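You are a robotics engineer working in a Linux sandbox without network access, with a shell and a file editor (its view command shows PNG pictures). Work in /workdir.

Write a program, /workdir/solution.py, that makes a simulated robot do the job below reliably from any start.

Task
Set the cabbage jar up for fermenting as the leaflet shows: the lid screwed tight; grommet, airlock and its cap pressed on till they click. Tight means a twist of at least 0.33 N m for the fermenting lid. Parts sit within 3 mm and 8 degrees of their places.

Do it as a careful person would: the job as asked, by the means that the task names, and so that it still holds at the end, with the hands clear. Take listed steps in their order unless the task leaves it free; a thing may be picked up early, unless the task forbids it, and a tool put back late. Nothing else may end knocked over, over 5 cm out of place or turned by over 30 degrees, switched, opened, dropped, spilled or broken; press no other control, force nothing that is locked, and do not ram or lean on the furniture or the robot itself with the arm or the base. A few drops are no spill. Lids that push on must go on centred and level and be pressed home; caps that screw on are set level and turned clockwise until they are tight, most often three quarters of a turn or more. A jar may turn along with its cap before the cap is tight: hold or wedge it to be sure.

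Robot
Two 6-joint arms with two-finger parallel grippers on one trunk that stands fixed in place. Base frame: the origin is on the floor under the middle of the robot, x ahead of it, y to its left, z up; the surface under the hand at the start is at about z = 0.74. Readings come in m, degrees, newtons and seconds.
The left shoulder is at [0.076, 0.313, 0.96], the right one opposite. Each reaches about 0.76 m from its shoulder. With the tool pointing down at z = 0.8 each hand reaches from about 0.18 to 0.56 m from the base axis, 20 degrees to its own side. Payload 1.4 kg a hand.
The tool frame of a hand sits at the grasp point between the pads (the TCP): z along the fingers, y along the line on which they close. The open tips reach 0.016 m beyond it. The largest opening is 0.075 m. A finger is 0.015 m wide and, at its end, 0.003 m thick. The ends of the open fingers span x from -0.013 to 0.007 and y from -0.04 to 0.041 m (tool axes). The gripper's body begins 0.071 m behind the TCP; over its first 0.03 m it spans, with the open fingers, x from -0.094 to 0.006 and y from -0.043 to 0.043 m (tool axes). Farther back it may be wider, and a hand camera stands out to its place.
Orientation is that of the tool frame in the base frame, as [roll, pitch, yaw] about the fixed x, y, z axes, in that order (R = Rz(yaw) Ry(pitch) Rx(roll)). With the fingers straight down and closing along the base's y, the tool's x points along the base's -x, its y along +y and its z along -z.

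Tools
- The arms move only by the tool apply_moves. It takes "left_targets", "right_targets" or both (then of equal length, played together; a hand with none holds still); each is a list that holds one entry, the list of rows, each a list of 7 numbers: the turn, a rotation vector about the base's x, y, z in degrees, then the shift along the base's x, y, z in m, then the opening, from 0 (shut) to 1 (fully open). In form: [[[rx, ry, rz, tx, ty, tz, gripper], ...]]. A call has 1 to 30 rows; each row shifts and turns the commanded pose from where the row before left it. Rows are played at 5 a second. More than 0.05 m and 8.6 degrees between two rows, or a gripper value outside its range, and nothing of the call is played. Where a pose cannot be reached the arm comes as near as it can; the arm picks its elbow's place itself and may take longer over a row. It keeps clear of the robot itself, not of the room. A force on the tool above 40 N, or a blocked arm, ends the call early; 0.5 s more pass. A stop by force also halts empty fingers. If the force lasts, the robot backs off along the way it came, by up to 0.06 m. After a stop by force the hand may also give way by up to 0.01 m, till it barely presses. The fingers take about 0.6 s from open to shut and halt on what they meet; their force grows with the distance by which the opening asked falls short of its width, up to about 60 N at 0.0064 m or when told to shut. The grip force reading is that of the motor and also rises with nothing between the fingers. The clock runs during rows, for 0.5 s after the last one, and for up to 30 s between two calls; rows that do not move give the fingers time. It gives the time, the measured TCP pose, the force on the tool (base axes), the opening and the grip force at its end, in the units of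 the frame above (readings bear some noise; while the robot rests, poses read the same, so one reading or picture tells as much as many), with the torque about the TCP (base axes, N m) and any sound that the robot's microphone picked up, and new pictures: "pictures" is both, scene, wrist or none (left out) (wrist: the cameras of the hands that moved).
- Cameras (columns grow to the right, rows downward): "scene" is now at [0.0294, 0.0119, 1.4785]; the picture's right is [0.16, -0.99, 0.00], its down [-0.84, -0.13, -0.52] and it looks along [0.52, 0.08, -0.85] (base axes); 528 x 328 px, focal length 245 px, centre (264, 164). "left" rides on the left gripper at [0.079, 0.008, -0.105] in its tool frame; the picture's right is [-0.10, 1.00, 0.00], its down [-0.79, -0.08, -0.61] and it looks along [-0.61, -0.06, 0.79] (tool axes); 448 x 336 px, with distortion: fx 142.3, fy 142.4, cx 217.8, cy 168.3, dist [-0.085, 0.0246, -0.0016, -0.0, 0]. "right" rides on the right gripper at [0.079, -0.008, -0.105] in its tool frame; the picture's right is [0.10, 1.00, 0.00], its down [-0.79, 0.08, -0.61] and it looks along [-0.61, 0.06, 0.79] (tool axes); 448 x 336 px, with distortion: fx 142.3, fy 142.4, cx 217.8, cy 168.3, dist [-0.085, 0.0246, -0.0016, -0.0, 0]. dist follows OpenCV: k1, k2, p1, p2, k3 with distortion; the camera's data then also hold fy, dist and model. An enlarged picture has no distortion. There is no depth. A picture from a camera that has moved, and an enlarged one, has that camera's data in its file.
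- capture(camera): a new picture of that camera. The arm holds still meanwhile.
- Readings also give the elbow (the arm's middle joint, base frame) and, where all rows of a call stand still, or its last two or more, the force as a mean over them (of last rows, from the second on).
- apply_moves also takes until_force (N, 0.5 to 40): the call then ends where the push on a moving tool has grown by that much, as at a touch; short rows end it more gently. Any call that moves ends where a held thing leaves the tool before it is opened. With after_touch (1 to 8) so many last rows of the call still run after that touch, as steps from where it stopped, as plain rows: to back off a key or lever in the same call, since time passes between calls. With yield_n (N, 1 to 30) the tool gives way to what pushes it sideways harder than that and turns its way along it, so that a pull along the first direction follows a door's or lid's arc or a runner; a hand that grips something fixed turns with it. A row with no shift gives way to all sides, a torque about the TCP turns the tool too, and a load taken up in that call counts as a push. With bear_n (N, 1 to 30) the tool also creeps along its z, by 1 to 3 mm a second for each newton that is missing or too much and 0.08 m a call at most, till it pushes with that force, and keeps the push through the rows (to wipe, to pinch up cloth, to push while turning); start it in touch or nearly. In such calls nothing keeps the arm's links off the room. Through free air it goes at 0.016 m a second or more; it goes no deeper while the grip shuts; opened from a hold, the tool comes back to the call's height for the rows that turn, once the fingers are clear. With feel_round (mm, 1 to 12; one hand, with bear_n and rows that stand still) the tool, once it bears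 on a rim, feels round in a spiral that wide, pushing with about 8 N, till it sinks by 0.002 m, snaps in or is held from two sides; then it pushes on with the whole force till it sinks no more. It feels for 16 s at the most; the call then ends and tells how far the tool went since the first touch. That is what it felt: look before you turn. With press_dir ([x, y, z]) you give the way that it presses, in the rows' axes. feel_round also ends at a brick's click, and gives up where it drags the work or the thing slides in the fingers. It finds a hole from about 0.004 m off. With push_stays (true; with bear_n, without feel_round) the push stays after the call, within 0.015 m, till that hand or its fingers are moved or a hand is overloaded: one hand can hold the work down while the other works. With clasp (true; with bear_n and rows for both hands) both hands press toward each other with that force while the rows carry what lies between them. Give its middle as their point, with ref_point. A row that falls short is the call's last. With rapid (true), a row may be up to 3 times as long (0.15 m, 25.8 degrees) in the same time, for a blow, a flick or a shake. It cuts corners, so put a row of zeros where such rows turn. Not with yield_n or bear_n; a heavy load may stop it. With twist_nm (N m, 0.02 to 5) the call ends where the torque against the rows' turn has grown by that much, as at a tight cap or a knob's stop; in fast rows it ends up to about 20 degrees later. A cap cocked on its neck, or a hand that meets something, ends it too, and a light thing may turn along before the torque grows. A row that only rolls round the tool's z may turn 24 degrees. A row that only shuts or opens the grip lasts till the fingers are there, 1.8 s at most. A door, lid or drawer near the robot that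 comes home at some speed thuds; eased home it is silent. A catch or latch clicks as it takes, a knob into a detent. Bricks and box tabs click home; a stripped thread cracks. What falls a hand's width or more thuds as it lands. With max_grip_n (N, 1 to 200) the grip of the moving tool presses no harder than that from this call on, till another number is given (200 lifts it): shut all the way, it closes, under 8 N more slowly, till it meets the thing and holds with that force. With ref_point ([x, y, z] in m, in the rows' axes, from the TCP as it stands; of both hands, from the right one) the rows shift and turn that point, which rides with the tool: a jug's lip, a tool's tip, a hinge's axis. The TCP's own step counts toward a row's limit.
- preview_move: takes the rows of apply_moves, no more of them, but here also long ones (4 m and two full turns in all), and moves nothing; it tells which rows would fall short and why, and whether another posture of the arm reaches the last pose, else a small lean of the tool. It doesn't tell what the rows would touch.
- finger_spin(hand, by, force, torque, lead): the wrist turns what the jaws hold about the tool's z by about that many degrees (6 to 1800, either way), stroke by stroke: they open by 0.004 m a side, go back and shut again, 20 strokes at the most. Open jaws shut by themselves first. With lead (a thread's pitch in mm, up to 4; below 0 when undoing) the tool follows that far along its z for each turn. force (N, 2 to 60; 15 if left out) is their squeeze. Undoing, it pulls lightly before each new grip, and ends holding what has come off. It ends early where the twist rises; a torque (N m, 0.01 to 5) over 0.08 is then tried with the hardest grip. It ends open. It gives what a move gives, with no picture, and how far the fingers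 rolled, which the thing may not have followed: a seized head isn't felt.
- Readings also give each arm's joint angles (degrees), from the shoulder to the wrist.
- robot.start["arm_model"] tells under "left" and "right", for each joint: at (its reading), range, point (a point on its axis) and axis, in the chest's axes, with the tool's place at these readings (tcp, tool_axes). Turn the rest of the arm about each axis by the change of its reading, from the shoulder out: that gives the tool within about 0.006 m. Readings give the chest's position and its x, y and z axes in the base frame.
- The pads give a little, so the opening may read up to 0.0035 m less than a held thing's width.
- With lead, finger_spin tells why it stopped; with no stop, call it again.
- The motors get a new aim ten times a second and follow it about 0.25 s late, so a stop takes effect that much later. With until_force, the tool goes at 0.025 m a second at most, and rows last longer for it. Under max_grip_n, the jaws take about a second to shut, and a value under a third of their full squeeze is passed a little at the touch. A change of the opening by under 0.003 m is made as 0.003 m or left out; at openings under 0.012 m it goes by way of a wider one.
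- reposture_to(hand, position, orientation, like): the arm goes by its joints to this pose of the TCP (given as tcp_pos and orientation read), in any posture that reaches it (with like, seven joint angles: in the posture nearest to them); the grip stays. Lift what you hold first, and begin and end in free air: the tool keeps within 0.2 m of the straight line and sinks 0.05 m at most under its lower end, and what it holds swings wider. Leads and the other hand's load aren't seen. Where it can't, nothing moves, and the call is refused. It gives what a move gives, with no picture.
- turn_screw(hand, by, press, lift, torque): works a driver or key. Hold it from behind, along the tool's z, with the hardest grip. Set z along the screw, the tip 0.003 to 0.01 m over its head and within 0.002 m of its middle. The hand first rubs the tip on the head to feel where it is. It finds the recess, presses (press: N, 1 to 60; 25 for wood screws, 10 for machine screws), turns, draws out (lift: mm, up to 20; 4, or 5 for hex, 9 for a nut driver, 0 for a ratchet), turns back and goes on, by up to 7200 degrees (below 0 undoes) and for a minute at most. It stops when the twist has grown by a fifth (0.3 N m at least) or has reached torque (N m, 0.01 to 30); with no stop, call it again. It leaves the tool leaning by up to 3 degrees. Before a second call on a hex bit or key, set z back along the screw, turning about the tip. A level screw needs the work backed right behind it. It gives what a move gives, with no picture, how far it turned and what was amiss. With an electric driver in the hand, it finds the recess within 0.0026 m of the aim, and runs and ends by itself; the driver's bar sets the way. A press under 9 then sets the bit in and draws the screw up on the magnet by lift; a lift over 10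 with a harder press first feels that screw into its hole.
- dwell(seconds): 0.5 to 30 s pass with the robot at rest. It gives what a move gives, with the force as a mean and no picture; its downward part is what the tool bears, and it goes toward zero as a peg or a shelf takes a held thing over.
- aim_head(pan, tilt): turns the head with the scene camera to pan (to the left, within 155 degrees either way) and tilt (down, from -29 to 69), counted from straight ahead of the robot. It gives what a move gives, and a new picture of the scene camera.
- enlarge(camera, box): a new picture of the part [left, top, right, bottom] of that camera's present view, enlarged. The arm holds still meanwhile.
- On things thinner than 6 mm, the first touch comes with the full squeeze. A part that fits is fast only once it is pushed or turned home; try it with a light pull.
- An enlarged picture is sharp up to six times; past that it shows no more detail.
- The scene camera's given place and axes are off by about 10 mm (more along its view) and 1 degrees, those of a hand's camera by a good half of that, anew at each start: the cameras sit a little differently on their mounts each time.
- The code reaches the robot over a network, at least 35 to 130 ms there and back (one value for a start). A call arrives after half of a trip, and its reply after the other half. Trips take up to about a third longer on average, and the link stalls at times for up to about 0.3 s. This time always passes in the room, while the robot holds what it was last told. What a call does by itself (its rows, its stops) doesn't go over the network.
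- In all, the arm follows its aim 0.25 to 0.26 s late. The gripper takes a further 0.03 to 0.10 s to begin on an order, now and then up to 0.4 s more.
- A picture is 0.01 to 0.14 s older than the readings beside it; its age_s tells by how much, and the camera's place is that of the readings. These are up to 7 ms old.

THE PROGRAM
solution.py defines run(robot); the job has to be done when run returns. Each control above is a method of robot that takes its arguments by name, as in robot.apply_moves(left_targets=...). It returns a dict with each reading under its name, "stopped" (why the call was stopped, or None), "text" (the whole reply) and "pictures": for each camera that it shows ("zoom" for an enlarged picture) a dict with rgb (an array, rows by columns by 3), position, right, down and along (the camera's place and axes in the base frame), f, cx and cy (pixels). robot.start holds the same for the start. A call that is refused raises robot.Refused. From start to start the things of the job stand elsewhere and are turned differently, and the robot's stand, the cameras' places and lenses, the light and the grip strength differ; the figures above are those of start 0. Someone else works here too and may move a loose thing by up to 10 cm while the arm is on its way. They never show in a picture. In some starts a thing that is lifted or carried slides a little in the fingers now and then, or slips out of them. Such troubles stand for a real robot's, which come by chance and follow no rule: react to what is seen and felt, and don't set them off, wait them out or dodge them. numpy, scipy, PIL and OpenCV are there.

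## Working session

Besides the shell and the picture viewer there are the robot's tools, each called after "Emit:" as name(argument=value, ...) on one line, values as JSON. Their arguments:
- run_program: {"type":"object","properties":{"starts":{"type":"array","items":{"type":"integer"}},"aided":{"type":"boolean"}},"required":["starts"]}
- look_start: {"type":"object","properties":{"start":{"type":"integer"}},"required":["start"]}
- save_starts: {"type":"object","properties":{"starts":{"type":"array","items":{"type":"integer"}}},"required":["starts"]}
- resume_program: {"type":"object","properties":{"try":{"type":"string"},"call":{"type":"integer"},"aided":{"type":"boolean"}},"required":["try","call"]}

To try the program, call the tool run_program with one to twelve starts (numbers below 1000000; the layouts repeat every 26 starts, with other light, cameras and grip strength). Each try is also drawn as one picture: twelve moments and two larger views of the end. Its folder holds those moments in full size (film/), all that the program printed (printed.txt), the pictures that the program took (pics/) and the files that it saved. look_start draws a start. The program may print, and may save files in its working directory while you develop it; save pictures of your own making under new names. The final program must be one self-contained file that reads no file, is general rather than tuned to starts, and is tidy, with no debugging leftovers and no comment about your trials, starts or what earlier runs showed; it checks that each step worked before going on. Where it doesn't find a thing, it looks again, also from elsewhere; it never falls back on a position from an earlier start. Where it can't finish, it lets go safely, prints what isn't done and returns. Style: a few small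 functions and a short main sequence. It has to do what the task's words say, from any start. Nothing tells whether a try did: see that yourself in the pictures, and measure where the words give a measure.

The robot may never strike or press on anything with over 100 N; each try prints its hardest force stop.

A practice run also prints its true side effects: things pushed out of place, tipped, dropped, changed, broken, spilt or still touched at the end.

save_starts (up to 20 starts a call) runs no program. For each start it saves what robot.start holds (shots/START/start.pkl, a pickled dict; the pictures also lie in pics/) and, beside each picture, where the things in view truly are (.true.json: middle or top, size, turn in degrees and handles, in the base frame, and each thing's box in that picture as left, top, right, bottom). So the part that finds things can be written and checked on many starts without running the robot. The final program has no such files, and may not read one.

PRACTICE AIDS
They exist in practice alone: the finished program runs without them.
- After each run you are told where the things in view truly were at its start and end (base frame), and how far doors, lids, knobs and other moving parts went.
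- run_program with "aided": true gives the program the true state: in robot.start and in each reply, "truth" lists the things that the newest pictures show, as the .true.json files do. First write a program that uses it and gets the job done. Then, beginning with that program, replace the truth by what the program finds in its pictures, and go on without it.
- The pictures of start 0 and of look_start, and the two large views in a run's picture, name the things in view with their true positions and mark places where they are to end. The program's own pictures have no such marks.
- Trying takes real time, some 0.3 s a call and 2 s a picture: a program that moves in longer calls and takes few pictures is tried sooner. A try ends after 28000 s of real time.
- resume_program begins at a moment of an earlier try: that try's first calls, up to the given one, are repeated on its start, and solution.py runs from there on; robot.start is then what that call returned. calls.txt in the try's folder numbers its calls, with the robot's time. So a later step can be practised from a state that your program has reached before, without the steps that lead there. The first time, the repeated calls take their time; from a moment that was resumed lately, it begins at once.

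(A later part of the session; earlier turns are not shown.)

```bash
cd /workdir && cat plan.py; sed -n 1,250p job.py
```

```text
from geo import *
from parts import *
from vis import *
from arm import *
from bench import *

# ---------------------------------------------------------------- planning

SPINS = pose(turn=np.outer(np.arange(24) * 15 * DEG, UP))
TILTS = np.array([0, 8, 16, 24, 32, 40, 50, 60, 75, 90, 105, 120, 135, -10, -20, -30, -45, -60, -75, -90, -105, -120]) * DEG
LEANS = pose(turn=np.outer(-TILTS, (0, 1, 0))) @ DOWN
HOVER = 45 * MM
HANDY, HOPELESS = 10, 25
SWERVES = np.array([(1, 0, 0, 0, 0, 0), (0, 1, 0, -1, 0, 0), (0, 0, 1, -1, 0, 0)])


def holds_for(grip):
    """Tool poses in a thing's frame, one for each of TILTS; a positive tilt lowers the camera."""
    return pose(np.array([0, grip.aside, grip.height]) * MM) @ LEANS @ pose(UP * (grip.beyond * MM - TIP))


def rate(bench, arm, supposed, where, holds, gap, rise):
    """Costs and tool poses, by spin and hold, for having the hand at a thing in a pose and rise above it."""
    T = where @ SPINS[:, None] @ holds
    cost = np.full(T.shape[:2], 1e3)
    good = T[..., 2, 2] < 0.3
    q, margin = arm.joints(T[good])
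    margin = np.minimum(margin, arm.joints(raised(T[good], rise), q)[1])
    good[good], q, margin = margin > 0, q[margin > 0], margin[margin > 0]
    if good.any():
        hand = hand_points(gap)
        cost[good] = bench.crowding(T[good], hand, 9 * MM, supposed) + bench.crowding(raised(T[good], 20 * MM), hand, 6 * MM, supposed)
        wrist = norm(moved(T[good], np.array([[-0.044, 0, -0.24]]))[:, 0, :2] - arm.pivots[0, :2], axis=1)
        cost[good] += np.exp(-margin / (6 * DEG)) + 0.2 * q[:, 5] ** 2 + (q[:, 4] - np.pi / 2) ** 2 + 0.15 * norm(q - arm.q, axis=1)
        cost[good] += np.maximum(0.16 - wrist, 0) / 0.015 + np.maximum(q[:, :3] / DEG - (62, 90, 135), 0) @ (1, 1, 0.2)
        for mishap in bench.mishaps:
            cost[good] += 1.5 * np.exp(-norm(twist(mishap, T[good]) / np.repeat([0.1, 30 * DEG], 3), axis=1) ** 2)
    return cost, T


def best_pose(bench, where, holds, gap, rise, penalty):
    """The arm and tool pose with the least cost, by rate and by penalty(arm, poses)."""
    options = []
    for arm in bench.arms:
        cost, T = rate(bench, arm, {}, where, holds, gap, rise)
        cost = cost + penalty(arm, T)
        options.append((cost.min(), arm, T[np.unravel_index(cost.argmin(), cost.shape)]))
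    cost, arm, T = min(options, key=lambda option: option[0])
    if cost > HOPELESS:
        raise Setback("no hand can get there")
    return arm, T


def spare_poses(bench, arm, thing, turns=None):
    """Poses in which to set a thing down on free table, turned as given or else so that it rests."""
    spots = np.array([(x, arm.sense * y, TABLE + 0.02) for x in (0.3, 0.27, 0.33) for y in (0.18, 0.24, 0.3)])
    room = np.min(list(bench.distances(spots, {thing: None}))[1:], 0)
    spot = spots[np.minimum(room, 0.11).argmax()]
    if turns is None:
        turns = [pose()] * (thing is not BODY) + list(leaning(90 * DEG, np.arange(8) * 45 * DEG)) * (thing in (BODY, FLOAT))
    return [thing.shape.resting(turn, spot, TABLE) for turn in turns]


def fitting_costs(bench, arm, thing, grip):
    """For each of TILTS, the cost of bringing a thing home in a grip."""
    awkward = thing.fussy * (abs(TILTS) / DEG - thing.tilt) ** 2 / 20 ** 2 + 1.5 * (TILTS < -5 * DEG)
    seat, rise = seat_pose(thing, thing.release), (thing.entry - thing.release + 25) * MM
    return awkward + rate(bench, arm, {thing: seat}, seat, holds_for(grip), (grip.width + 6) * MM, rise)[0].min(0)


def routes(bench, arm, thing, grip):
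    """The best grasps of one arm and grip: for going straight home and, if that is awkward, by way of spare poses."""
    pick, grasps = rate(bench, arm, {}, thing.pose, holds_for(grip), grip.gap, HOVER)
    line_of_sight = np.linspace(arm.mount[:3, 3], UP * TIP, 8)[:-2]
    pick += np.minimum(3 * bench.crowding(raised(grasps, 10 * MM), line_of_sight, 20 * MM, {thing: None}), 6)
    onward = [(fitting_costs(bench, arm, thing, grip), None)]
    if pick.min() < HOPELESS and (pick + onward[0][0]).min() > 5 and thing is not JAR:
        spares, final = spare_poses(bench, arm, thing), fitting_costs(bench, arm, thing, thing.grip)
        down, up = (np.array([rate(bench, arm, {thing: spare}, spare, holds_for(way), way.gap, HOVER)[0].min(0) for spare in spares])
                    for way in (grip, thing.grip))
        final = np.minimum(final, (up / 2 + (up + final).min(1, keepdims=True) + 2).min(0))
        onward += zip(down / 2 + (up + final).min(1, keepdims=True) + 2, spares)
    for cost, spare in onward:
        at = np.unravel_index((pick + cost).argmin(), pick.shape)
        yield (pick + cost)[at], arm, grip, grasps[at], spare


def route(bench, thing):
    """The arm, grip and tool pose to take a thing with, and a spare pose if it cannot go home like that."""
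    options = []
    for grip in [thing.grip] + [replace(thing.grip, beyond=4, slack=8)] * (thing is not JAR) + [BY_STEM] * (thing is BODY):
        options += [option for arm in bench.arms for option in routes(bench, arm, thing, grip)]
        cost, *best = min(options, key=lambda option: option[0])
        if cost < HANDY:
            break
    if cost > HOPELESS:
        raise Setback(f"no way to take the {thing.name}")
    return best


def travel(bench, arm, T):
    """Moves an arm through free air to a pose, round whatever is in the way."""
    goal, margin = arm.joints(T)
    if margin < -3 * DEG:
        raise Setback("a pose is out of reach")
    points = hand_points(arm.gap)
    if arm.held:
        points = np.vstack([points, moved(arm.in_hand, arm.held.shape.points)])
    share = np.linspace(0, 1, 4 + int(norm(goal - arm.q) / (7 * DEG)))[:, None]
    share = (share - 0.1 * np.sin(2 * np.pi * share)).clip(0, 1)
    direct = arm.q + share * (goal - arm.q)
    waves = np.sin(np.pi * share) ** 0.7 * np.c_[share ** 0, np.cos(np.pi * share)]
    bends, best = np.zeros((1, 2, 6)), None
    for scatter in (12, 9, 6, 4, 2, 0):
        paths = direct + waves @ bends
        crowding = bench.crowding(arm.tool(paths), points, 35 * MM, {arm.held: None})
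        low, high = arm.limits[:, 0] + np.array([3, 3, 22, 3, 3, 3]) * DEG, arm.limits[:, 1] - 3 * DEG
        excess = crowding.max(1) - crowding[:, [0, -1]].max(1)
        cost = crowding.mean(1) + excess + 0.5 * norm(bends, axis=(1, 2)) ** 2 + 100 * abs(paths - paths.clip(low, high)).sum((1, 2))
        best = cost.argmin()
        if excess[best] < 0.05 or not scatter:
            break
        bends = bends[best] + RANDOM.normal(size=(30, 2, 3)) @ SWERVES * scatter * DEG * (np.arange(30) > 0)[:, None, None]
    if excess[best] > 0.7:
        raise Setback("no free way")
    arm.follow(paths[best, 1:])

from geo import *
from parts import *
from vis import *
from arm import *
from bench import *
from plan import *

# ---------------------------------------------------------------- looking

SLIDES = np.array([(2, 2, 2, 4, 5, 4), (5, 2, 5, 5, 15, 5)]) * np.repeat([MM, DEG], 3)  # of a thing in the fingers


def park(bench, arm):
    T = pose((0.25, 0.42 * arm.sense, 0.87), UP * 25 * DEG * arm.sense) @ DOWN
    if norm(twist(arm.tool(), T)[:3]) > 0.04:
        travel(bench, arm, T)


def reach(bench, arm, T, gap):
    """Brings an open hand to a pose, with the other out of its way."""
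    park(bench, bench.arms[arm is bench.arms[0]])
    arm.reset()
    arm.opening = gap
    travel(bench, arm, T)


def fingertip(view, tip, knuckle):
    """The pixel of a finger's very end, which stands out dark before the table."""
    pixel = view.pixels(tip)
    way, corner = unit(pixel - view.pixels(knuckle)), np.maximum(pixel.astype(int) - 45, 0)
    patch = view.rgb[corner[1]:corner[1] + 90, corner[0]:corner[0] + 90] @ np.float32([1, 0, -0.5])
    patch = cv2.resize(cv2.GaussianBlur(patch, (0, 0), 0.8), None, fx=4, fy=4).clip(0, 255).astype(np.uint8)
    _, labels = cv2.connectedComponents(cv2.threshold(patch, 0, 1, cv2.THRESH_BINARY_INV | cv2.THRESH_OTSU)[1])
    finger = np.argwhere(labels == np.bincount(labels[-1], labels[-1] > 0).argmax())[:, ::-1] / 4 - 0.375 + corner
    return finger[finger @ way > (finger @ way).max() - 3].mean(0) + 1.5 * way


def calibrate(bench, arm):
    """Finds where a hand's camera sits from the fingertips that it sees, and how the table looks to it."""
    A, b = [], []
    for gap in (0.03, FULL_GAP):
        arm.fingers(gap)
        view = bench.look(arm, arm.tool()[:3, 3], 0.1)
        arm.wood, view.camera = np.median(chroma(view.rgb)[:80], (0, 1))[:2] * 0.89, arm.mount
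        for side in (-1, 1):
            tip = np.array([5 * MM, side * (arm.gap / 2 + 1.1 * MM), TIP])
            ray = view.ray(fingertip(view, tip, tip + np.array([0, 2 * side, -10]) * MM))
            A.append(np.eye(3) - np.outer(ray, ray))
            b.append(A[-1] @ (tip - arm.mount[:3, 3]))
    shift, residue = np.linalg.lstsq(np.vstack(A), np.hstack(b), rcond=None)[:2]
    if residue[0] < (2 * MM) ** 2:
        arm.mount = pose(shift) @ arm.mount


def spot_things(bench, eye, points, size):
    """Looks at points of the table for the jar and the loose things; gives those that it finds."""
    views = [bench.look(eye, np.r_[point, BOARD], size) for point in points]
    found = [JAR] if eye is bench.head and bench.find(eye, views, JAR) else []
    for view in views if JAR.pose is not None else []:
        view.hide(view.silhouette(JAR.shape, JAR.pose))
        for thing in THINGS[1:]:
            if thing.base.home:
                view.hide(view.silhouette(thing.shape, seat_pose(thing, thing.seat)))
    return found + [thing for thing in THINGS[eye is bench.head:] if not thing.home and bench.find(eye, views, thing)]


def survey(bench):
    """Looks over the table with the head's camera."""
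    for arm in bench.arms:
        park(bench, arm)
    bench.map_fittings()
    return spot_things(bench, bench.head, [(x, y) for x in (0.5, 0.28) for y in (0.33, 0.06, -0.21)], 0.33)


def look_down(bench, point, axis=UP, distance=0.07):
    """Brings the hand that has the best view along an axis over a point."""
    holds = LEANS[:6] @ pose(UP * -distance)
    arm, T = best_pose(bench, pose(point), holds, FULL_GAP, 0,
                       lambda arm, T: 12 - 12 * abs(unit((T @ arm.mount)[..., :3, 3] - point) @ axis))
    reach(bench, arm, T, FULL_GAP)
    return arm


def scour(bench, thing):
    """Looks over the table for a thing with the hands' cameras."""
    for x, y in ((0.47, 0.27), (0.5, 0.06), (0.47, -0.15), (0.28, -0.2), (0.28, 0.2)):
        arm = look_down(bench, np.array([x, y, BOARD]), distance=0.16)
        if thing in spot_things(bench, arm, np.array([x, y]) + block((-0.07, 0.07), (-0.08, 0.08), 0)[:, :2], 0.2):
            return True


def float_is_reversed(view):
    """Whether the end of the float that a view shows belies its pose: the shut end is evenly lit, the hollow one is not."""
    shut, across = (inv(FLOAT.pose) @ view.camera)[2, 3] > 0, np.linspace(-5.5, 5.5, 8) * MM
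    face = view.pixels(moved(FLOAT.pose, block(across, across, FLOAT.shape.height * shut)))
    return shut == (sample(view.colours[..., 2], face[None]).std() > 0.15)


def reverse_float(bench, arm, view):
    bench.believe(FLOAT, FLOAT.shape.flipped(FLOAT.pose), spread(5 * MM, 5 * MM, 6 * DEG))
    bench.track(arm, view, FLOAT)


def inspect(bench, thing):
    """Looks at a thing from close by, and at what it sits on; tells whether it is there."""
    middle = middle_of(thing) + UP * 0.06 * (thing is JAR)
    end_on = thing is FLOAT or tilt_of(thing.pose) < 30 * DEG
    arm = look_down(bench, middle, thing.pose[:3, 2] if end_on else unit(UP + thing.pose[:3, 2] * 0.4))
    view = bench.look(arm, middle, 0.11 + 0.6 * thing.shape.height)
    if not bench.find(arm, [view], thing):
        return False
    if thing is FLOAT and tilt_of(FLOAT.pose) > 45 * DEG and float_is_reversed(view):
        reverse_float(bench, arm, view)
    if on_jar(thing):
        view.hide(view.silhouette(thing.shape, thing.pose))
        bench.loosen(JAR, spread(3 * MM, 0, 0))
        for mark in MARKS[thing]:
            bench.track(arm, view, mark)
    return True


def locate(bench, thing):
    """Finds a thing: where it was put, on the table, on the jar, or else by looking all over."""
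    if on_jar(thing) and inspect(bench, thing):
        return
    if on_jar(thing):
        thing.pose = None
    if thing in survey(bench) and inspect(bench, thing):
        return
    if JAR.home:
        bench.believe(thing, seat_pose(thing, thing.rest), spread(4 * MM, 4 * MM, 6 * DEG))
        if inspect(bench, thing):
            return
    thing.pose = None
    if not (scour(bench, thing) and inspect(bench, thing)):
        raise Lost(f"the {thing.name} is nowhere to be seen")


def watch(bench, arm, thing):
    """Looks at a thing that lies before the fingers."""
    before = thing.pose
    view = bench.look(arm, middle_of(thing) + UP * 0.04 * (thing is JAR), 0.1 + 0.5 * thing.shape.height)
    seen = bench.find(arm, [view], thing)
    if thing is FLOAT and thing.pose[:3, 2] @ before[:3, 2] < 0:
        reverse_float(bench, arm, view)
    if not seen or norm(thing.pose[:3, 2] - before[:3, 2]) > 0.3 or norm(twist(before, thing.pose)[:3]) > 0.025:
        raise Setback(f"the {thing.name} is not where it was")


def sight(bench, arm, marks=()):
    """Looks at how a thing sits in the fingers, and at the marks below it; gives the marks that it finds."""
    thing, T = arm.held, arm.held_pose()
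    view = bench.look(arm, T[:3, 3] - UP * 0.015 if marks else moved(T, thing.shape.middle[None])[0], 0.14)
    A = lever(T[:3, 3] - arm.tool()[:3, 3]) @ np.kron(np.eye(2), arm.tool()[:3, :3])
    found = max((fit(view, thing, T, A @ np.diag(slide ** 2) @ A.T) for slide in SLIDES), key=lambda found: found.evidence)
    if found.quality < FAINT_FIT or arm.gap < arm.grip_gap - 4 * MM:
        raise Setback(f"the {thing.name} has slipped")
    arm.in_hand = inv(arm.tool()) @ found.pose
    view.hide(view.silhouette(thing.shape, found.pose))
    return [mark for mark in marks if bench.track(arm, view, mark)]


# ---------------------------------------------------------------- picking and placing

def approach(bench, arm, thing, T, gap):
    """Brings the fingers to tool pose T at a thing, homing in on it by sight."""
    def aim():
        return spun_like(thing.pose, start) @ inv(start) @ T

    start = thing.pose
    reach(bench, arm, raised(T, HOVER), max(gap, 0.055))
    watch(bench, arm, thing)
    arm.opening = gap
    arm.line(raised(aim(), 18 * MM))
    watch(bench, arm, thing)
    arm.line(aim(), 0.006)
    arm.settle(aim(), 1 * MM)


def grasp(bench, arm, thing, grip, T):
    approach(bench, arm, thing, T, grip.gap)
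    arm.fingers(grip.shut * MM, grip.squeeze)
    if not (grip.shut or grip.width) - 6 < arm.gap / MM < grip.width + 2.5:
        raise Setback(f"the fingers missed the {thing.name}")
    arm.held, arm.in_hand, arm.grip_gap = thing, inv(arm.tool()) @ thing.pose, arm.gap
    arm.in_hand[1, 3] -= moved(arm.in_hand, UP[None] * grip.height * MM)[0, 1] + grip.aside * MM


def let_go(bench, arm):
    """Opens the fingers a little and draws them up and away."""
    thing, T = arm.held, arm.held_pose()
    if thing is JAR:
        bench.stand_jar(T, 5 * MM)
    else:
        bench.believe(thing, T, spread(3 * MM, 3 * MM, 4 * DEG))
    arm.held = None
    arm.reset()
    arm.fingers(min(FULL_GAP, arm.gap + 9 * MM))
    arm.rise(HOVER)


def holding_at(arm, where):
    """The tool pose that has the held thing at a pose, spun as it is now."""
    return spun_like(where, arm.held_pose()) @ inv(arm.in_hand)


def carry(bench, arm, places, rise):
    """Carries the held thing to rise above the handiest of some poses, and gives that pose."""
    rated = [rate(bench, arm, {arm.held: None}, where, inv(arm.in_hand)[None], arm.gap + 6 * MM, rise) for where in places]
    (cost, T), where = min(zip(rated, places), key=lambda pair: pair[0][0].min())
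    if cost.min() > HOPELESS:
        raise Setback(f"the {arm.held.name} sits badly in the fingers")
    travel(bench, arm, raised(T[cost.argmin(), 0], rise))
    return where


def set_down(bench, arm, places):
    where = carry(bench, arm, places, 30 * MM)
    arm.line(holding_at(arm, where), 0.006)
    arm.line(holding_at(arm, raised(where, -3 * MM)), push=arm.held.weight + 2, rest=2)
    let_go(bench, arm)


def bring_to_jar(bench, arm):
    """Carries the held thing to well over its seat, following the jar if that stands elsewhere."""
    thing = arm.held
    for _ in range(3):
        carry(bench, arm, [seat_pose(thing, thing.release)], (thing.entry - thing.release + 30) * MM)
        bench.loosen(JAR, spread(3 * MM, 0, 0))
        if sight(bench, arm, MARKS[thing]):
            return
        view = bench.look(arm, middle_of(JAR), 0.4)
        view.hide(view.silhouette(thing.shape, arm.held_pose()))
        bench.find(arm, [view], JAR)
    raise Setback("the jar is not where it was")


def line_up(bench, arm):
    """Brings the held thing, by sight, to just over its seat."""
    hold_over_seat(arm, arm.held.entry - 2, 14, 2 * MM)
    for tolerance in (1 * MM, 0.5 * MM):
        sight(bench, arm, MARKS[arm.held])
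        hold_over_seat(arm, arm.held.entry - 2, 7, tolerance)


def height_of(arm):
    """How many mm the foot of the held thing is over that of its base."""
    return (inv(arm.held.base.pose) @ arm.held_pose())[2, 3] / MM
```

```bash
cd /workdir && sed -n 251,500p job.py; cat hooks.py
```

```text
def hold_over_seat(arm, height, drop, tolerance):
    """Holds a thing so that lowering it by drop will bring it onto its seat's axis at a height, both in mm."""
    seat = seat_pose(arm.held, height)
    seat[:2, 3] += arm.held.parallax * MM * unit((seat - arm.camera())[:2, 3])
    q, _ = arm.joints(holding_at(arm, seat), arm.q)
    T = arm.tool(arm.hinged(q, -drop * MM))
    if abs(twist(arm.tool(), T)[2]) > 3 * MM:
        arm.line(T, 0.006)
    arm.settle(T, tolerance, arm.in_hand[:3, 3])


def insert(bench, arm):
    """Starts the held thing into or onto its base, feeling round where it catches on a rim."""
    thing = arm.held
    started = max(thing.release, thing.entry - 10)
    arm.lower((height_of(arm) - started) * MM)
    if height_of(arm) > (thing.entry + started) / 2 + 1:
        arm.bear(4, feel_round=5)
    if thing in LOOSE_FITS:
        hold_over_seat(arm, thing.release, 6, 2 * MM)
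        view = bench.look(arm, arm.held_pose()[:3, 3], 0.16)
        view.hide(view.silhouette(thing.shape, arm.held_pose()))
        for mark in MARKS[thing]:
            bench.track(arm, view, mark)
    else:
        sight(bench, arm)
        if tilt_of(arm.held_pose()) > 11 * DEG:
            raise Setback(f"the {thing.name} goes in askew")


def put_on_seat(bench, arm):
    thing = arm.held
    if thing in LOOSE_FITS:
        hold_over_seat(arm, thing.release, 0 if thing is FLOAT else 4, 0.5 * MM)
    if thing is not FLOAT:
        arm.lower((height_of(arm) - thing.release + 1) * MM)
    if height_of(arm) > thing.release + 7:
        raise Setback(f"the {thing.name} does not go in")
    let_go(bench, arm)
    bench.believe(thing, seat_pose(thing, thing.rest), spread(3 * MM, 1 * MM, 2 * DEG))


def place(bench, thing):
    """Takes a thing to its seat, or to a spare spot if it has to be taken another way."""
    arm, grip, T, spare = route(bench, thing)
    grasp(bench, arm, thing, grip, T)
    if thing in LOOSE_FITS and off_seat(thing, thing.pose) < 12:
        return put_on_seat(bench, arm)
    arm.rise(HOVER + 15 * MM * on_jar(thing))
    if thing is JAR:
        return set_down(bench, arm, [pose(WORK_SPOT)])
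    sight(bench, arm)
    if spare is not None:
        return set_down(bench, arm, [spare])
    bring_to_jar(bench, arm)
    line_up(bench, arm)
    insert(bench, arm)
    put_on_seat(bench, arm)


def hover_over_top(bench, thing, gap):
    """Brings the fingertips of one hand to just over a thing's top."""
    holds = pose(UP * (thing.shape.height + 3 * MM)) @ LEANS[:5] @ pose(UP * -TIP)
    arm, T = best_pose(bench, thing.pose, holds, gap, HOVER, lambda arm, T: TILTS[:5] / (15 * DEG))
    approach(bench, arm, thing, T, gap)
    return arm


def centre_float(bench):
    """Slides the float, which is out of the fingers' grasp in the airlock, to the middle with their tips."""
    arm = hover_over_top(bench, FLOAT, 0)
    T, seat = raised(arm.tool(), -5 * MM), seat_pose(FLOAT, FLOAT.seat)
    arm.line(T, 0.002, push=1, rest=1)
    arm.drag((seat - FLOAT.pose)[:3, 3] * (1, 1, 0))
    arm.reset()
    arm.rise(HOVER)
    bench.believe(FLOAT, seat, spread(3 * MM, 1 * MM, 2 * DEG))


def off_seat(thing, T, tilt=0):
    """How many mm a thing at pose T is from its seat's axis; infinite unless it sits level and at the right height."""
    x, y, z = (inv(seat_pose(thing, 0)) @ T)[:3, 3] / MM
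    return np.hypot(x, y) if thing.seat - 8 < z < thing.rest + 4 and tilt_of(T) < max(tilt, 1.7 * MM / thing.shape.radius) else np.inf


# ---------------------------------------------------------------- fastening

TIGHT = 0.65
STROKE = 100 * DEG


def grip_lid(bench, roll):
    """Grips the lid from straight above, with the wrist rolled about so far."""
    arm, T = best_pose(bench, pose(LID.pose[:3, 3]), holds_for(LID.grip)[:1], LID.grip.gap, HOVER,
                       lambda arm, T: 20 * abs(arm.sense * arm.joints(T)[0][..., 5] - roll))
    grasp(bench, arm, LID, LID.grip, T)
    return arm


def turn_lid(arm, start, angles, press, **options):
    """Turns the held lid clockwise through angles, counted from tool pose start, and bears on it."""
    axis = pose((start @ arm.in_hand)[:3, 3])
    path = arm.joints(axis @ pose(turn=np.outer(angles, -UP)) @ inv(axis) @ start, arm.q)[0]
    arm.follow(path, push=press, **options)


def run_down(arm):
    """One stroke of the wrist; tells whether the lid met its stop."""
    start = arm.tool()
    turn_lid(arm, start, [0], 12, rest=2)
    try:
        turn_lid(arm, start, np.linspace(0, STROKE, 21)[1:], 12, twist_nm=0.3)
    except Setback as stop:
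        if "torque" in str(stop):
            return True
        raise
    return False


def tighten(arm):
    """Twists the lid in short steps, pressing the jar onto the table; tells whether it took the twist."""
    arm.fingers(0, 60)
    start = arm.tool()
    turn_lid(arm, start, [0], 28, rest=2)
    for _ in range(6):
        turn_lid(arm, start, [7 * DEG - twist(start, arm.tool())[5]], 28, rest=2)
        if arm.reply[arm.side + "_wrist_torque"][2] > TIGHT:
            return True
    return False


def screw_down(bench):
    """Screws the lid on, stroke by stroke, till it takes the twist that is asked, with some to spare."""
    at_stop = False
    for _ in range(16):
        arm = grip_lid(bench, 15 * DEG if at_stop else STROKE / 2)
        tight, at_stop = (tighten(arm), False) if at_stop else (False, run_down(arm))
        let_go(bench, arm)
        bench.stand_jar(LID.pose, 5 * MM)
        if tight:
            return
    raise Setback("the lid does not get tight")


def press_home(bench, thing):
    """Presses a thing down till it clicks: a solid top with the fingertips, the airlock body in a firm grip."""
    if thing is BODY:
        arm, T = best_pose(bench, BODY.pose, holds_for(BODY.grip)[:5], BODY.grip.gap, HOVER, lambda arm, T: TILTS[:5] / (15 * DEG))
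        grasp(bench, arm, BODY, BODY.grip, T)
        arm.fingers(0, 60)
    else:
        arm = hover_over_top(bench, thing, 15 * MM)
    T = raised(arm.tool(), (thing.seat - thing.rest - 4) * MM)
    for force in range(2, 70, 9):
        if not bench.clicked and arm.reply[arm.side + "_contact_force"][2] < 32:
            arm.line(T, 0.003, push=force, rest=2)
    if arm.held:
        let_go(bench, arm)
    else:
        arm.rise(HOVER)
    if not bench.clicked:
        raise Setback(f"the {thing.name} does not click")


def fasten(bench, thing):
    if thing is LID:
        screw_down(bench)
    elif thing in (GROMMET, BODY, CAP) and not bench.clicked:
        press_home(bench, thing)


# ---------------------------------------------------------------- the job

def free_hand(bench, arm):
    """Leaves what a hand holds on its seat or on free table, and lifts the hand clear."""
    thing = arm.held
    if thing and arm.gap < arm.grip_gap - 4 * MM:
        arm.held = thing.pose = None
    elif thing and off_seat(thing, arm.held_pose(), 11 * DEG) < 20:
        return let_go(bench, arm)
    elif thing:
        arm.rise(HOVER)
        with suppress(Setback):
            return set_down(bench, arm, spare_poses(bench, arm, thing) + [thing.pose] * (not on_jar(thing)))
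        return set_down(bench, arm, spare_poses(bench, arm, thing, SPINS @ DOWN @ arm.in_hand))
    arm.fingers(min(FULL_GAP, arm.gap + 8 * MM))
    if bench.crowding(arm.tool(), hand_points(arm.gap), 20 * MM, {}) > 0:
        arm.rise(HOVER)


def assemble(bench, thing):
    """Gets one thing home, trying afresh after a setback; tells whether it worked."""
    bench.heard.clear()
    bench.mishaps.clear()
    misses = 0
    for attempt in range(16):
        try:
            for arm in bench.arms:
                free_hand(bench, arm)
            locate(bench, thing)
            if off_seat(thing, thing.pose) < thing.leeway + min(attempt / 10, 1.2):
                fasten(bench, thing)
                thing.home = True
                restack()
                return True
            if thing is FLOAT and off_seat(thing, thing.pose) < 12:
                centre_float(bench)
            else:
                place(bench, thing)
        except (Setback, bench.robot.Refused, LinAlgError, cv2.error) as setback:
            print(f"{thing.name}: {setback}")
            bench.mishaps += [arm.tool() for arm in bench.arms]
            if (misses := misses + isinstance(setback, Lost)) > 1:
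                break
    return False


def withdraw(bench):
    """Empties both hands and takes them out of the way."""
    for step in (free_hand, park):
        for arm in bench.arms:
            with suppress(Setback, bench.robot.Refused):
                step(bench, arm)


def run(robot):
    bench = Bench(robot)
    withdraw(bench)
    for arm in bench.arms:
        calibrate(bench, arm)
    if not all(assemble(bench, thing) for thing in THINGS):
        print("Not done:", ", ".join(thing.name for thing in THINGS if not thing.home))
    withdraw(bench)
import pickle as _pk, time as _tm, dataclasses
np.set_printoptions(precision=1,suppress=True,linewidth=220,floatmode='fixed')
NAMES=dict(zip(THINGS,['cabbage jar','press disc','stoneware weight','sealing ring','fermenting lid','rubber grommet','airlock body','airlock float','airlock cap']))
class _D: truth={};n=0;t=0;log=[];views=[];t0=_tm.time();f=open('log.txt','w');short=[];settles=[]
def P(*a): print('[%d %.0fs]'%(_D.n,_D.t),*a,file=_D.f,flush=True)
_print=print
def print(*a,**k):
    if k:return _print(*a,**k)
    _print('[%d]'%_D.n,*a);P('!!',*a)
class Spy:
    def __init__(s,robot): s.r=robot;s.start=robot.start;s.Refused=robot.Refused;_D.truth.update({t['name']:t for t in robot.start.get('truth',[])})
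    def __getattr__(s,name):
        def call(**k):
            _D.n+=1;r=getattr(s.r,name)(**k)
            for t in r.get('truth',[]):
                o=_D.truth.get(t['name'])
                if o and t['name'] in NAMES.values() and norm(np.subtract(t['centre'],o['centre']))>0.008 and max(t['centre'][2],o['centre'][2])<(0.785 if 'jar' not in t['name'] else 0.82):P('  MOVED',t['name'],o['centre'],t['centre'])
            _D.t=r.get('t',_D.t);_D.truth.update({t['name']:t for t in r.get('truth',[])})
            tail=[l for l in r['text'].split('head pan')[-1].split('\n')[1:] if 'so far' not in l] if 'head pan' in r['text'] else []
            extra=[l for l in r['text'].split('\n') if 'sound' in l or 'heard' in l or 'microphone' in l]
            if (tail or extra) and name not in('aim_head',):P('   >>',name,' | '.join(dict.fromkeys(tail+extra))[:300])
            return r
        return call
def terr(thing,T=None):
    t=_D.truth.get(NAMES[thing]);T=thing.pose if T is None else T
    if not t:return 'at %s tilt %.1f'%(moved(T,thing.shape.middle[None])[0]*1000,tilt_of(T)/DEG)
    return 'err %s tilt %.1f/%.0f'%((moved(T,thing.shape.middle[None])[0]-t['centre'])*1000,tilt_of(T)/DEG,t['tilt'])
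def rel(thing):
    t=_D.truth.get(NAMES[thing]);j=_D.truth.get(NAMES[JAR])
    return '' if not t else 'TRUE rel %s foot %.0f tilt %.0f'%((np.array(t['centre'][:2])-j['centre'][:2])*1000,(t['centre'][2]-thing.shape.height/2-TABLE)*1000,t['tilt'])
_look=Bench.look
def look(s,eye,point,size):
    v=_look(s,eye,point,size);v.rec=dict(n=_D.n,side=eye.side,rgb=cv2.imencode('.png',v.rgb)[1],f=v.f,cx=v.centre[0]+.5,cy=v.centre[1]+.5,camera=v.camera.copy(),wood=eye.wood,truth=dict(_D.truth),fits=[],
        q=getattr(eye,'q',None),gap=getattr(eye,'gap',None),tool=eye.tool() if eye is not s.head else None,leaflet=s.leaflet,held=getattr(getattr(eye,'held',None),'name',None),things=[(t.pose,t.home) for t in THINGS]);_D.views.append(v.rec);return v
Bench.look=look
_absorb=Bench.absorb
def absorb(s,eye,view,thing,found):
    before=thing.pose;cam=view.camera.copy();_absorb(s,eye,view,thing,found)
    d=twist(before,spun_like(thing.pose,before)) if before is not None else np.zeros(6)
    if eye is not s.head or norm(d[:3])>0.012 or before is None or found.quality<0.6:P('  see',eye.side,thing.name,'q %.2f'%found.quality,'step %.1f'%(norm(d[:3])*1000),terr(thing))
Bench.absorb=absorb
_fit=fit
def fit(view,thing,expected,doubt):
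    f=_fit(view,thing,expected,doubt)
    if hasattr(view,'rec') and not getattr(_D,'searching',0) and f.quality>0:view.rec['fits'].append(dict(kind='fit',name=thing.name,camera=view.camera.copy(),expected=expected,doubt=doubt,pose=f.pose,q=f.quality,hidden=np.packbits(view.hidden>0)))
    return f
_search=search
def search(view,thing,allowed,level=None):
    _D.searching=1
    try:f=_search(view,thing,allowed,level)
    finally:_D.searching=0
    view.rec['fits']+=[dict(kind='search',name=thing.name,camera=view.camera.copy(),pose=g.pose,q=g.quality,hidden=np.packbits(view.hidden>0)) for g in f];return f
_route=route
def route(bench,thing):
    t=_tm.time();r=_route(bench,thing);h=inv(thing.pose)@r[2]
    P('route',thing.name,r[0].side,'tilt %.0f'%np.degrees(np.arctan2(-h[2,0],-h[2,2])),'grip',r[1].height,r[1].beyond,'q',r[0].joints(r[2])[0]/DEG,'spare',None if r[3] is None else r[3][:3,2],'%.1fs'%(_tm.time()-t));return r
_sight=sight
def sight(bench,arm,marks=()):
    h0=arm.in_hand;r=_sight(bench,arm,marks);th=arm.held;d=twist(h0,spun_like(arm.in_hand,h0));T=arm.tool()@arm.in_hand
    P('sight',th.name,'q',*['%.2f'%f['q'] for f in _D.views[-1]['fits']],'moved',d[:3]*1000,'%.1f deg'%(norm(d[3:])/DEG),'tilt %.1f'%(tilt_of(T)/DEG),*(['off',(inv(th.base.pose)@T)[:3,3]*1000,rel(th)] if marks else []));return r
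def save(bench,tag):
    st=dict(doubt=bench.doubt,boards=bench.boards,leaflet=bench.leaflet,things=[{k:v for k,v in vars(t).items() if k in('pose','home')} for t in THINGS],
        eyes=[{k:({a:(b if a!='rgb' else b.shape) for a,b in v.items()} if k=='lens' else v.name if isinstance(v,Thing) else v) for k,v in vars(e).items() if k not in('robot','reply')} for e in bench.eyes],n=_D.n)
    _pk.dump(st,open('state_%s.pkl'%tag,'wb'));P('SAVED',tag)
def restore(robot,st):
    b=Bench.__new__(Bench);b.robot=robot;b.arms=[Arm.__new__(Arm),Arm.__new__(Arm)];b.head=Head();b.eyes=[*b.arms,b.head]
    for e,d in zip(b.eyes,st['eyes']):
        e.play=np.outer((-1,1),Arm.PLAY);e.reply=robot.start;vars(e).update(d);e.robot=robot;e.lens['rgb']=np.zeros(e.lens['rgb'],np.uint8)
        if d.get('held'):e.held=[t for t in THINGS if t.name==d['held']][0]
    sizes=[len(e.DOUBT) for e in b.eyes]+[6]*len(THINGS);ends=np.cumsum(sizes);b.slot={o:slice(e-n,e) for o,n,e in zip(b.eyes+THINGS,sizes,ends)}
    b.ignorance=np.diag(np.concatenate([e.DOUBT for e in b.eyes]+[np.array([0.02,0.02,0,0,0,0])]*len(THINGS))**2);b.mishaps=[];b.heard=b.arms[0].heard=b.arms[1].heard=[];b.doubt,b.boards,b.leaflet=st['doubt'],st['boards'],st['leaflet']
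    for t,d in zip(THINGS,st['things']):vars(t).update(d)
    _D.n=st['n'];return b
def guarded(f):
    def run(robot):
        try:f(Spy(robot))
        except Exception:
            import traceback;print(traceback.format_exc()[-900:])
        finally:[_pk.dump(_D.views[i:i+80],open('views_%03d.pkl'%i,'wb')) for i in range(0,len(_D.views),80)];print('real %.0f s, %d views, settle %.1f'%(_tm.time()-_D.t0,len(_D.views),np.mean(_D.settles or [0])))
    return run
_follow=Arm.follow
_lagf=open('lags.txt','w')
def follow(s,path,push=0,**o):
    q0=s.q.copy();_follow(s,path,push,**o)
    f=UP*(s.held.weight if s.held else 0);lag=s.command-s.q-f@s.chain(s.q)[1][:3]/s.STIFFNESS
    if not push:_print(_D.n,s.side[0],len(path),*['%.2f'%x for x in np.r_[q0,path[-1]-q0,s.q-q0,lag]/DEG],file=_lagf,flush=True)
    else:P('  push %.0f'%push,'f',s.reply[s.side+'_contact_force'],'t',s.reply[s.side+'_wrist_torque'],'z %.1f'%((s.tool()[2,3]-TABLE)*1000),'q5 %.0f'%(s.q[5]/DEG),'gap %.1f'%(s.gap*1000))
Arm.follow=follow
_settle=Arm.settle
def settle(s,T,tolerance=0.6*MM,point=np.zeros(3)):
    n=_D.n;_settle(s,T,tolerance,point);m=lever(T[:3,:3]@point)@twist(s.tool(),T)
    _D.settles.append(_D.n-n)
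    if _D.n-n>=12:P('  settle unconverged',m[:3]*1000,m[3:]/DEG)
Arm.settle=settle
_off=off_seat
def off_seat(thing,T,*a):
    r=_off(thing,T,*a)
    if on_jar(thing) and _D.n!=getattr(_D,'ln',0):_D.ln=_D.n;P('seated',thing.name,'%.1f'%r,(inv(seat_pose(thing,0))@T)[:3,3]*1000,'tilt %.1f'%(tilt_of(T)/DEG),rel(thing))
    return r
_assemble=assemble
def assemble(bench,thing):
    P('##',thing.name,'disc',rel(DISC)[9:],'weight',rel(WEIGHT)[9:],'jar',_D.truth.get('cabbage jar',{}).get('centre'));save(bench,thing.name.split()[-1]);return _assemble(bench,thing)
_grasp=grasp
def grasp(bench,arm,thing,grip,T):
    try:_grasp(bench,arm,thing,grip,T)
    finally:P('grasp',arm.side,thing.name,'gap %.1f'%(arm.gap*1000))
_let=let_go
def let_go(bench,arm):
    th=arm.held
    if th is not JAR and arm.held_pose()[2,3]>0.82:
        if DEEP and th in LOOSE_FITS:arm.robot.capture(camera=arm.side)
        P('let go',th.name,(inv(th.base.pose)@arm.held_pose())[:3,3]*1000,rel(th) if DEEP else '')
    _let(bench,arm)
DEEP=True;CALL=0
_drag=Arm.drag
def drag(s,shift):
    n=_D.n;T=s.tool();_drag(s,shift);P('drag',shift*1000,'got',twist(T,s.tool())[:3]*1000,_D.n-n,s.reply[s.side+'_contact_force'])
Arm.drag=drag
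_fasten=fasten
def fasten(bench,thing):
    if thing in(LID,GROMMET,BODY,CAP):save(bench,'f'+thing.name.split()[-1])
    _fasten(bench,thing)
_run=run
run=guarded(_run)
def resumed(robot):
    b=restore(robot,STATE)
    if CALL:
        _D.n=CALL
        for a in b.arms:a.read(robot.start);a.opening=a.gap;a.reset()
    for thing in THINGS:
        if not thing.home and not assemble(b,thing):print('FAILED',thing.name);break
    for arm in b.arms:free_hand(b,arm);park(b,arm)
```

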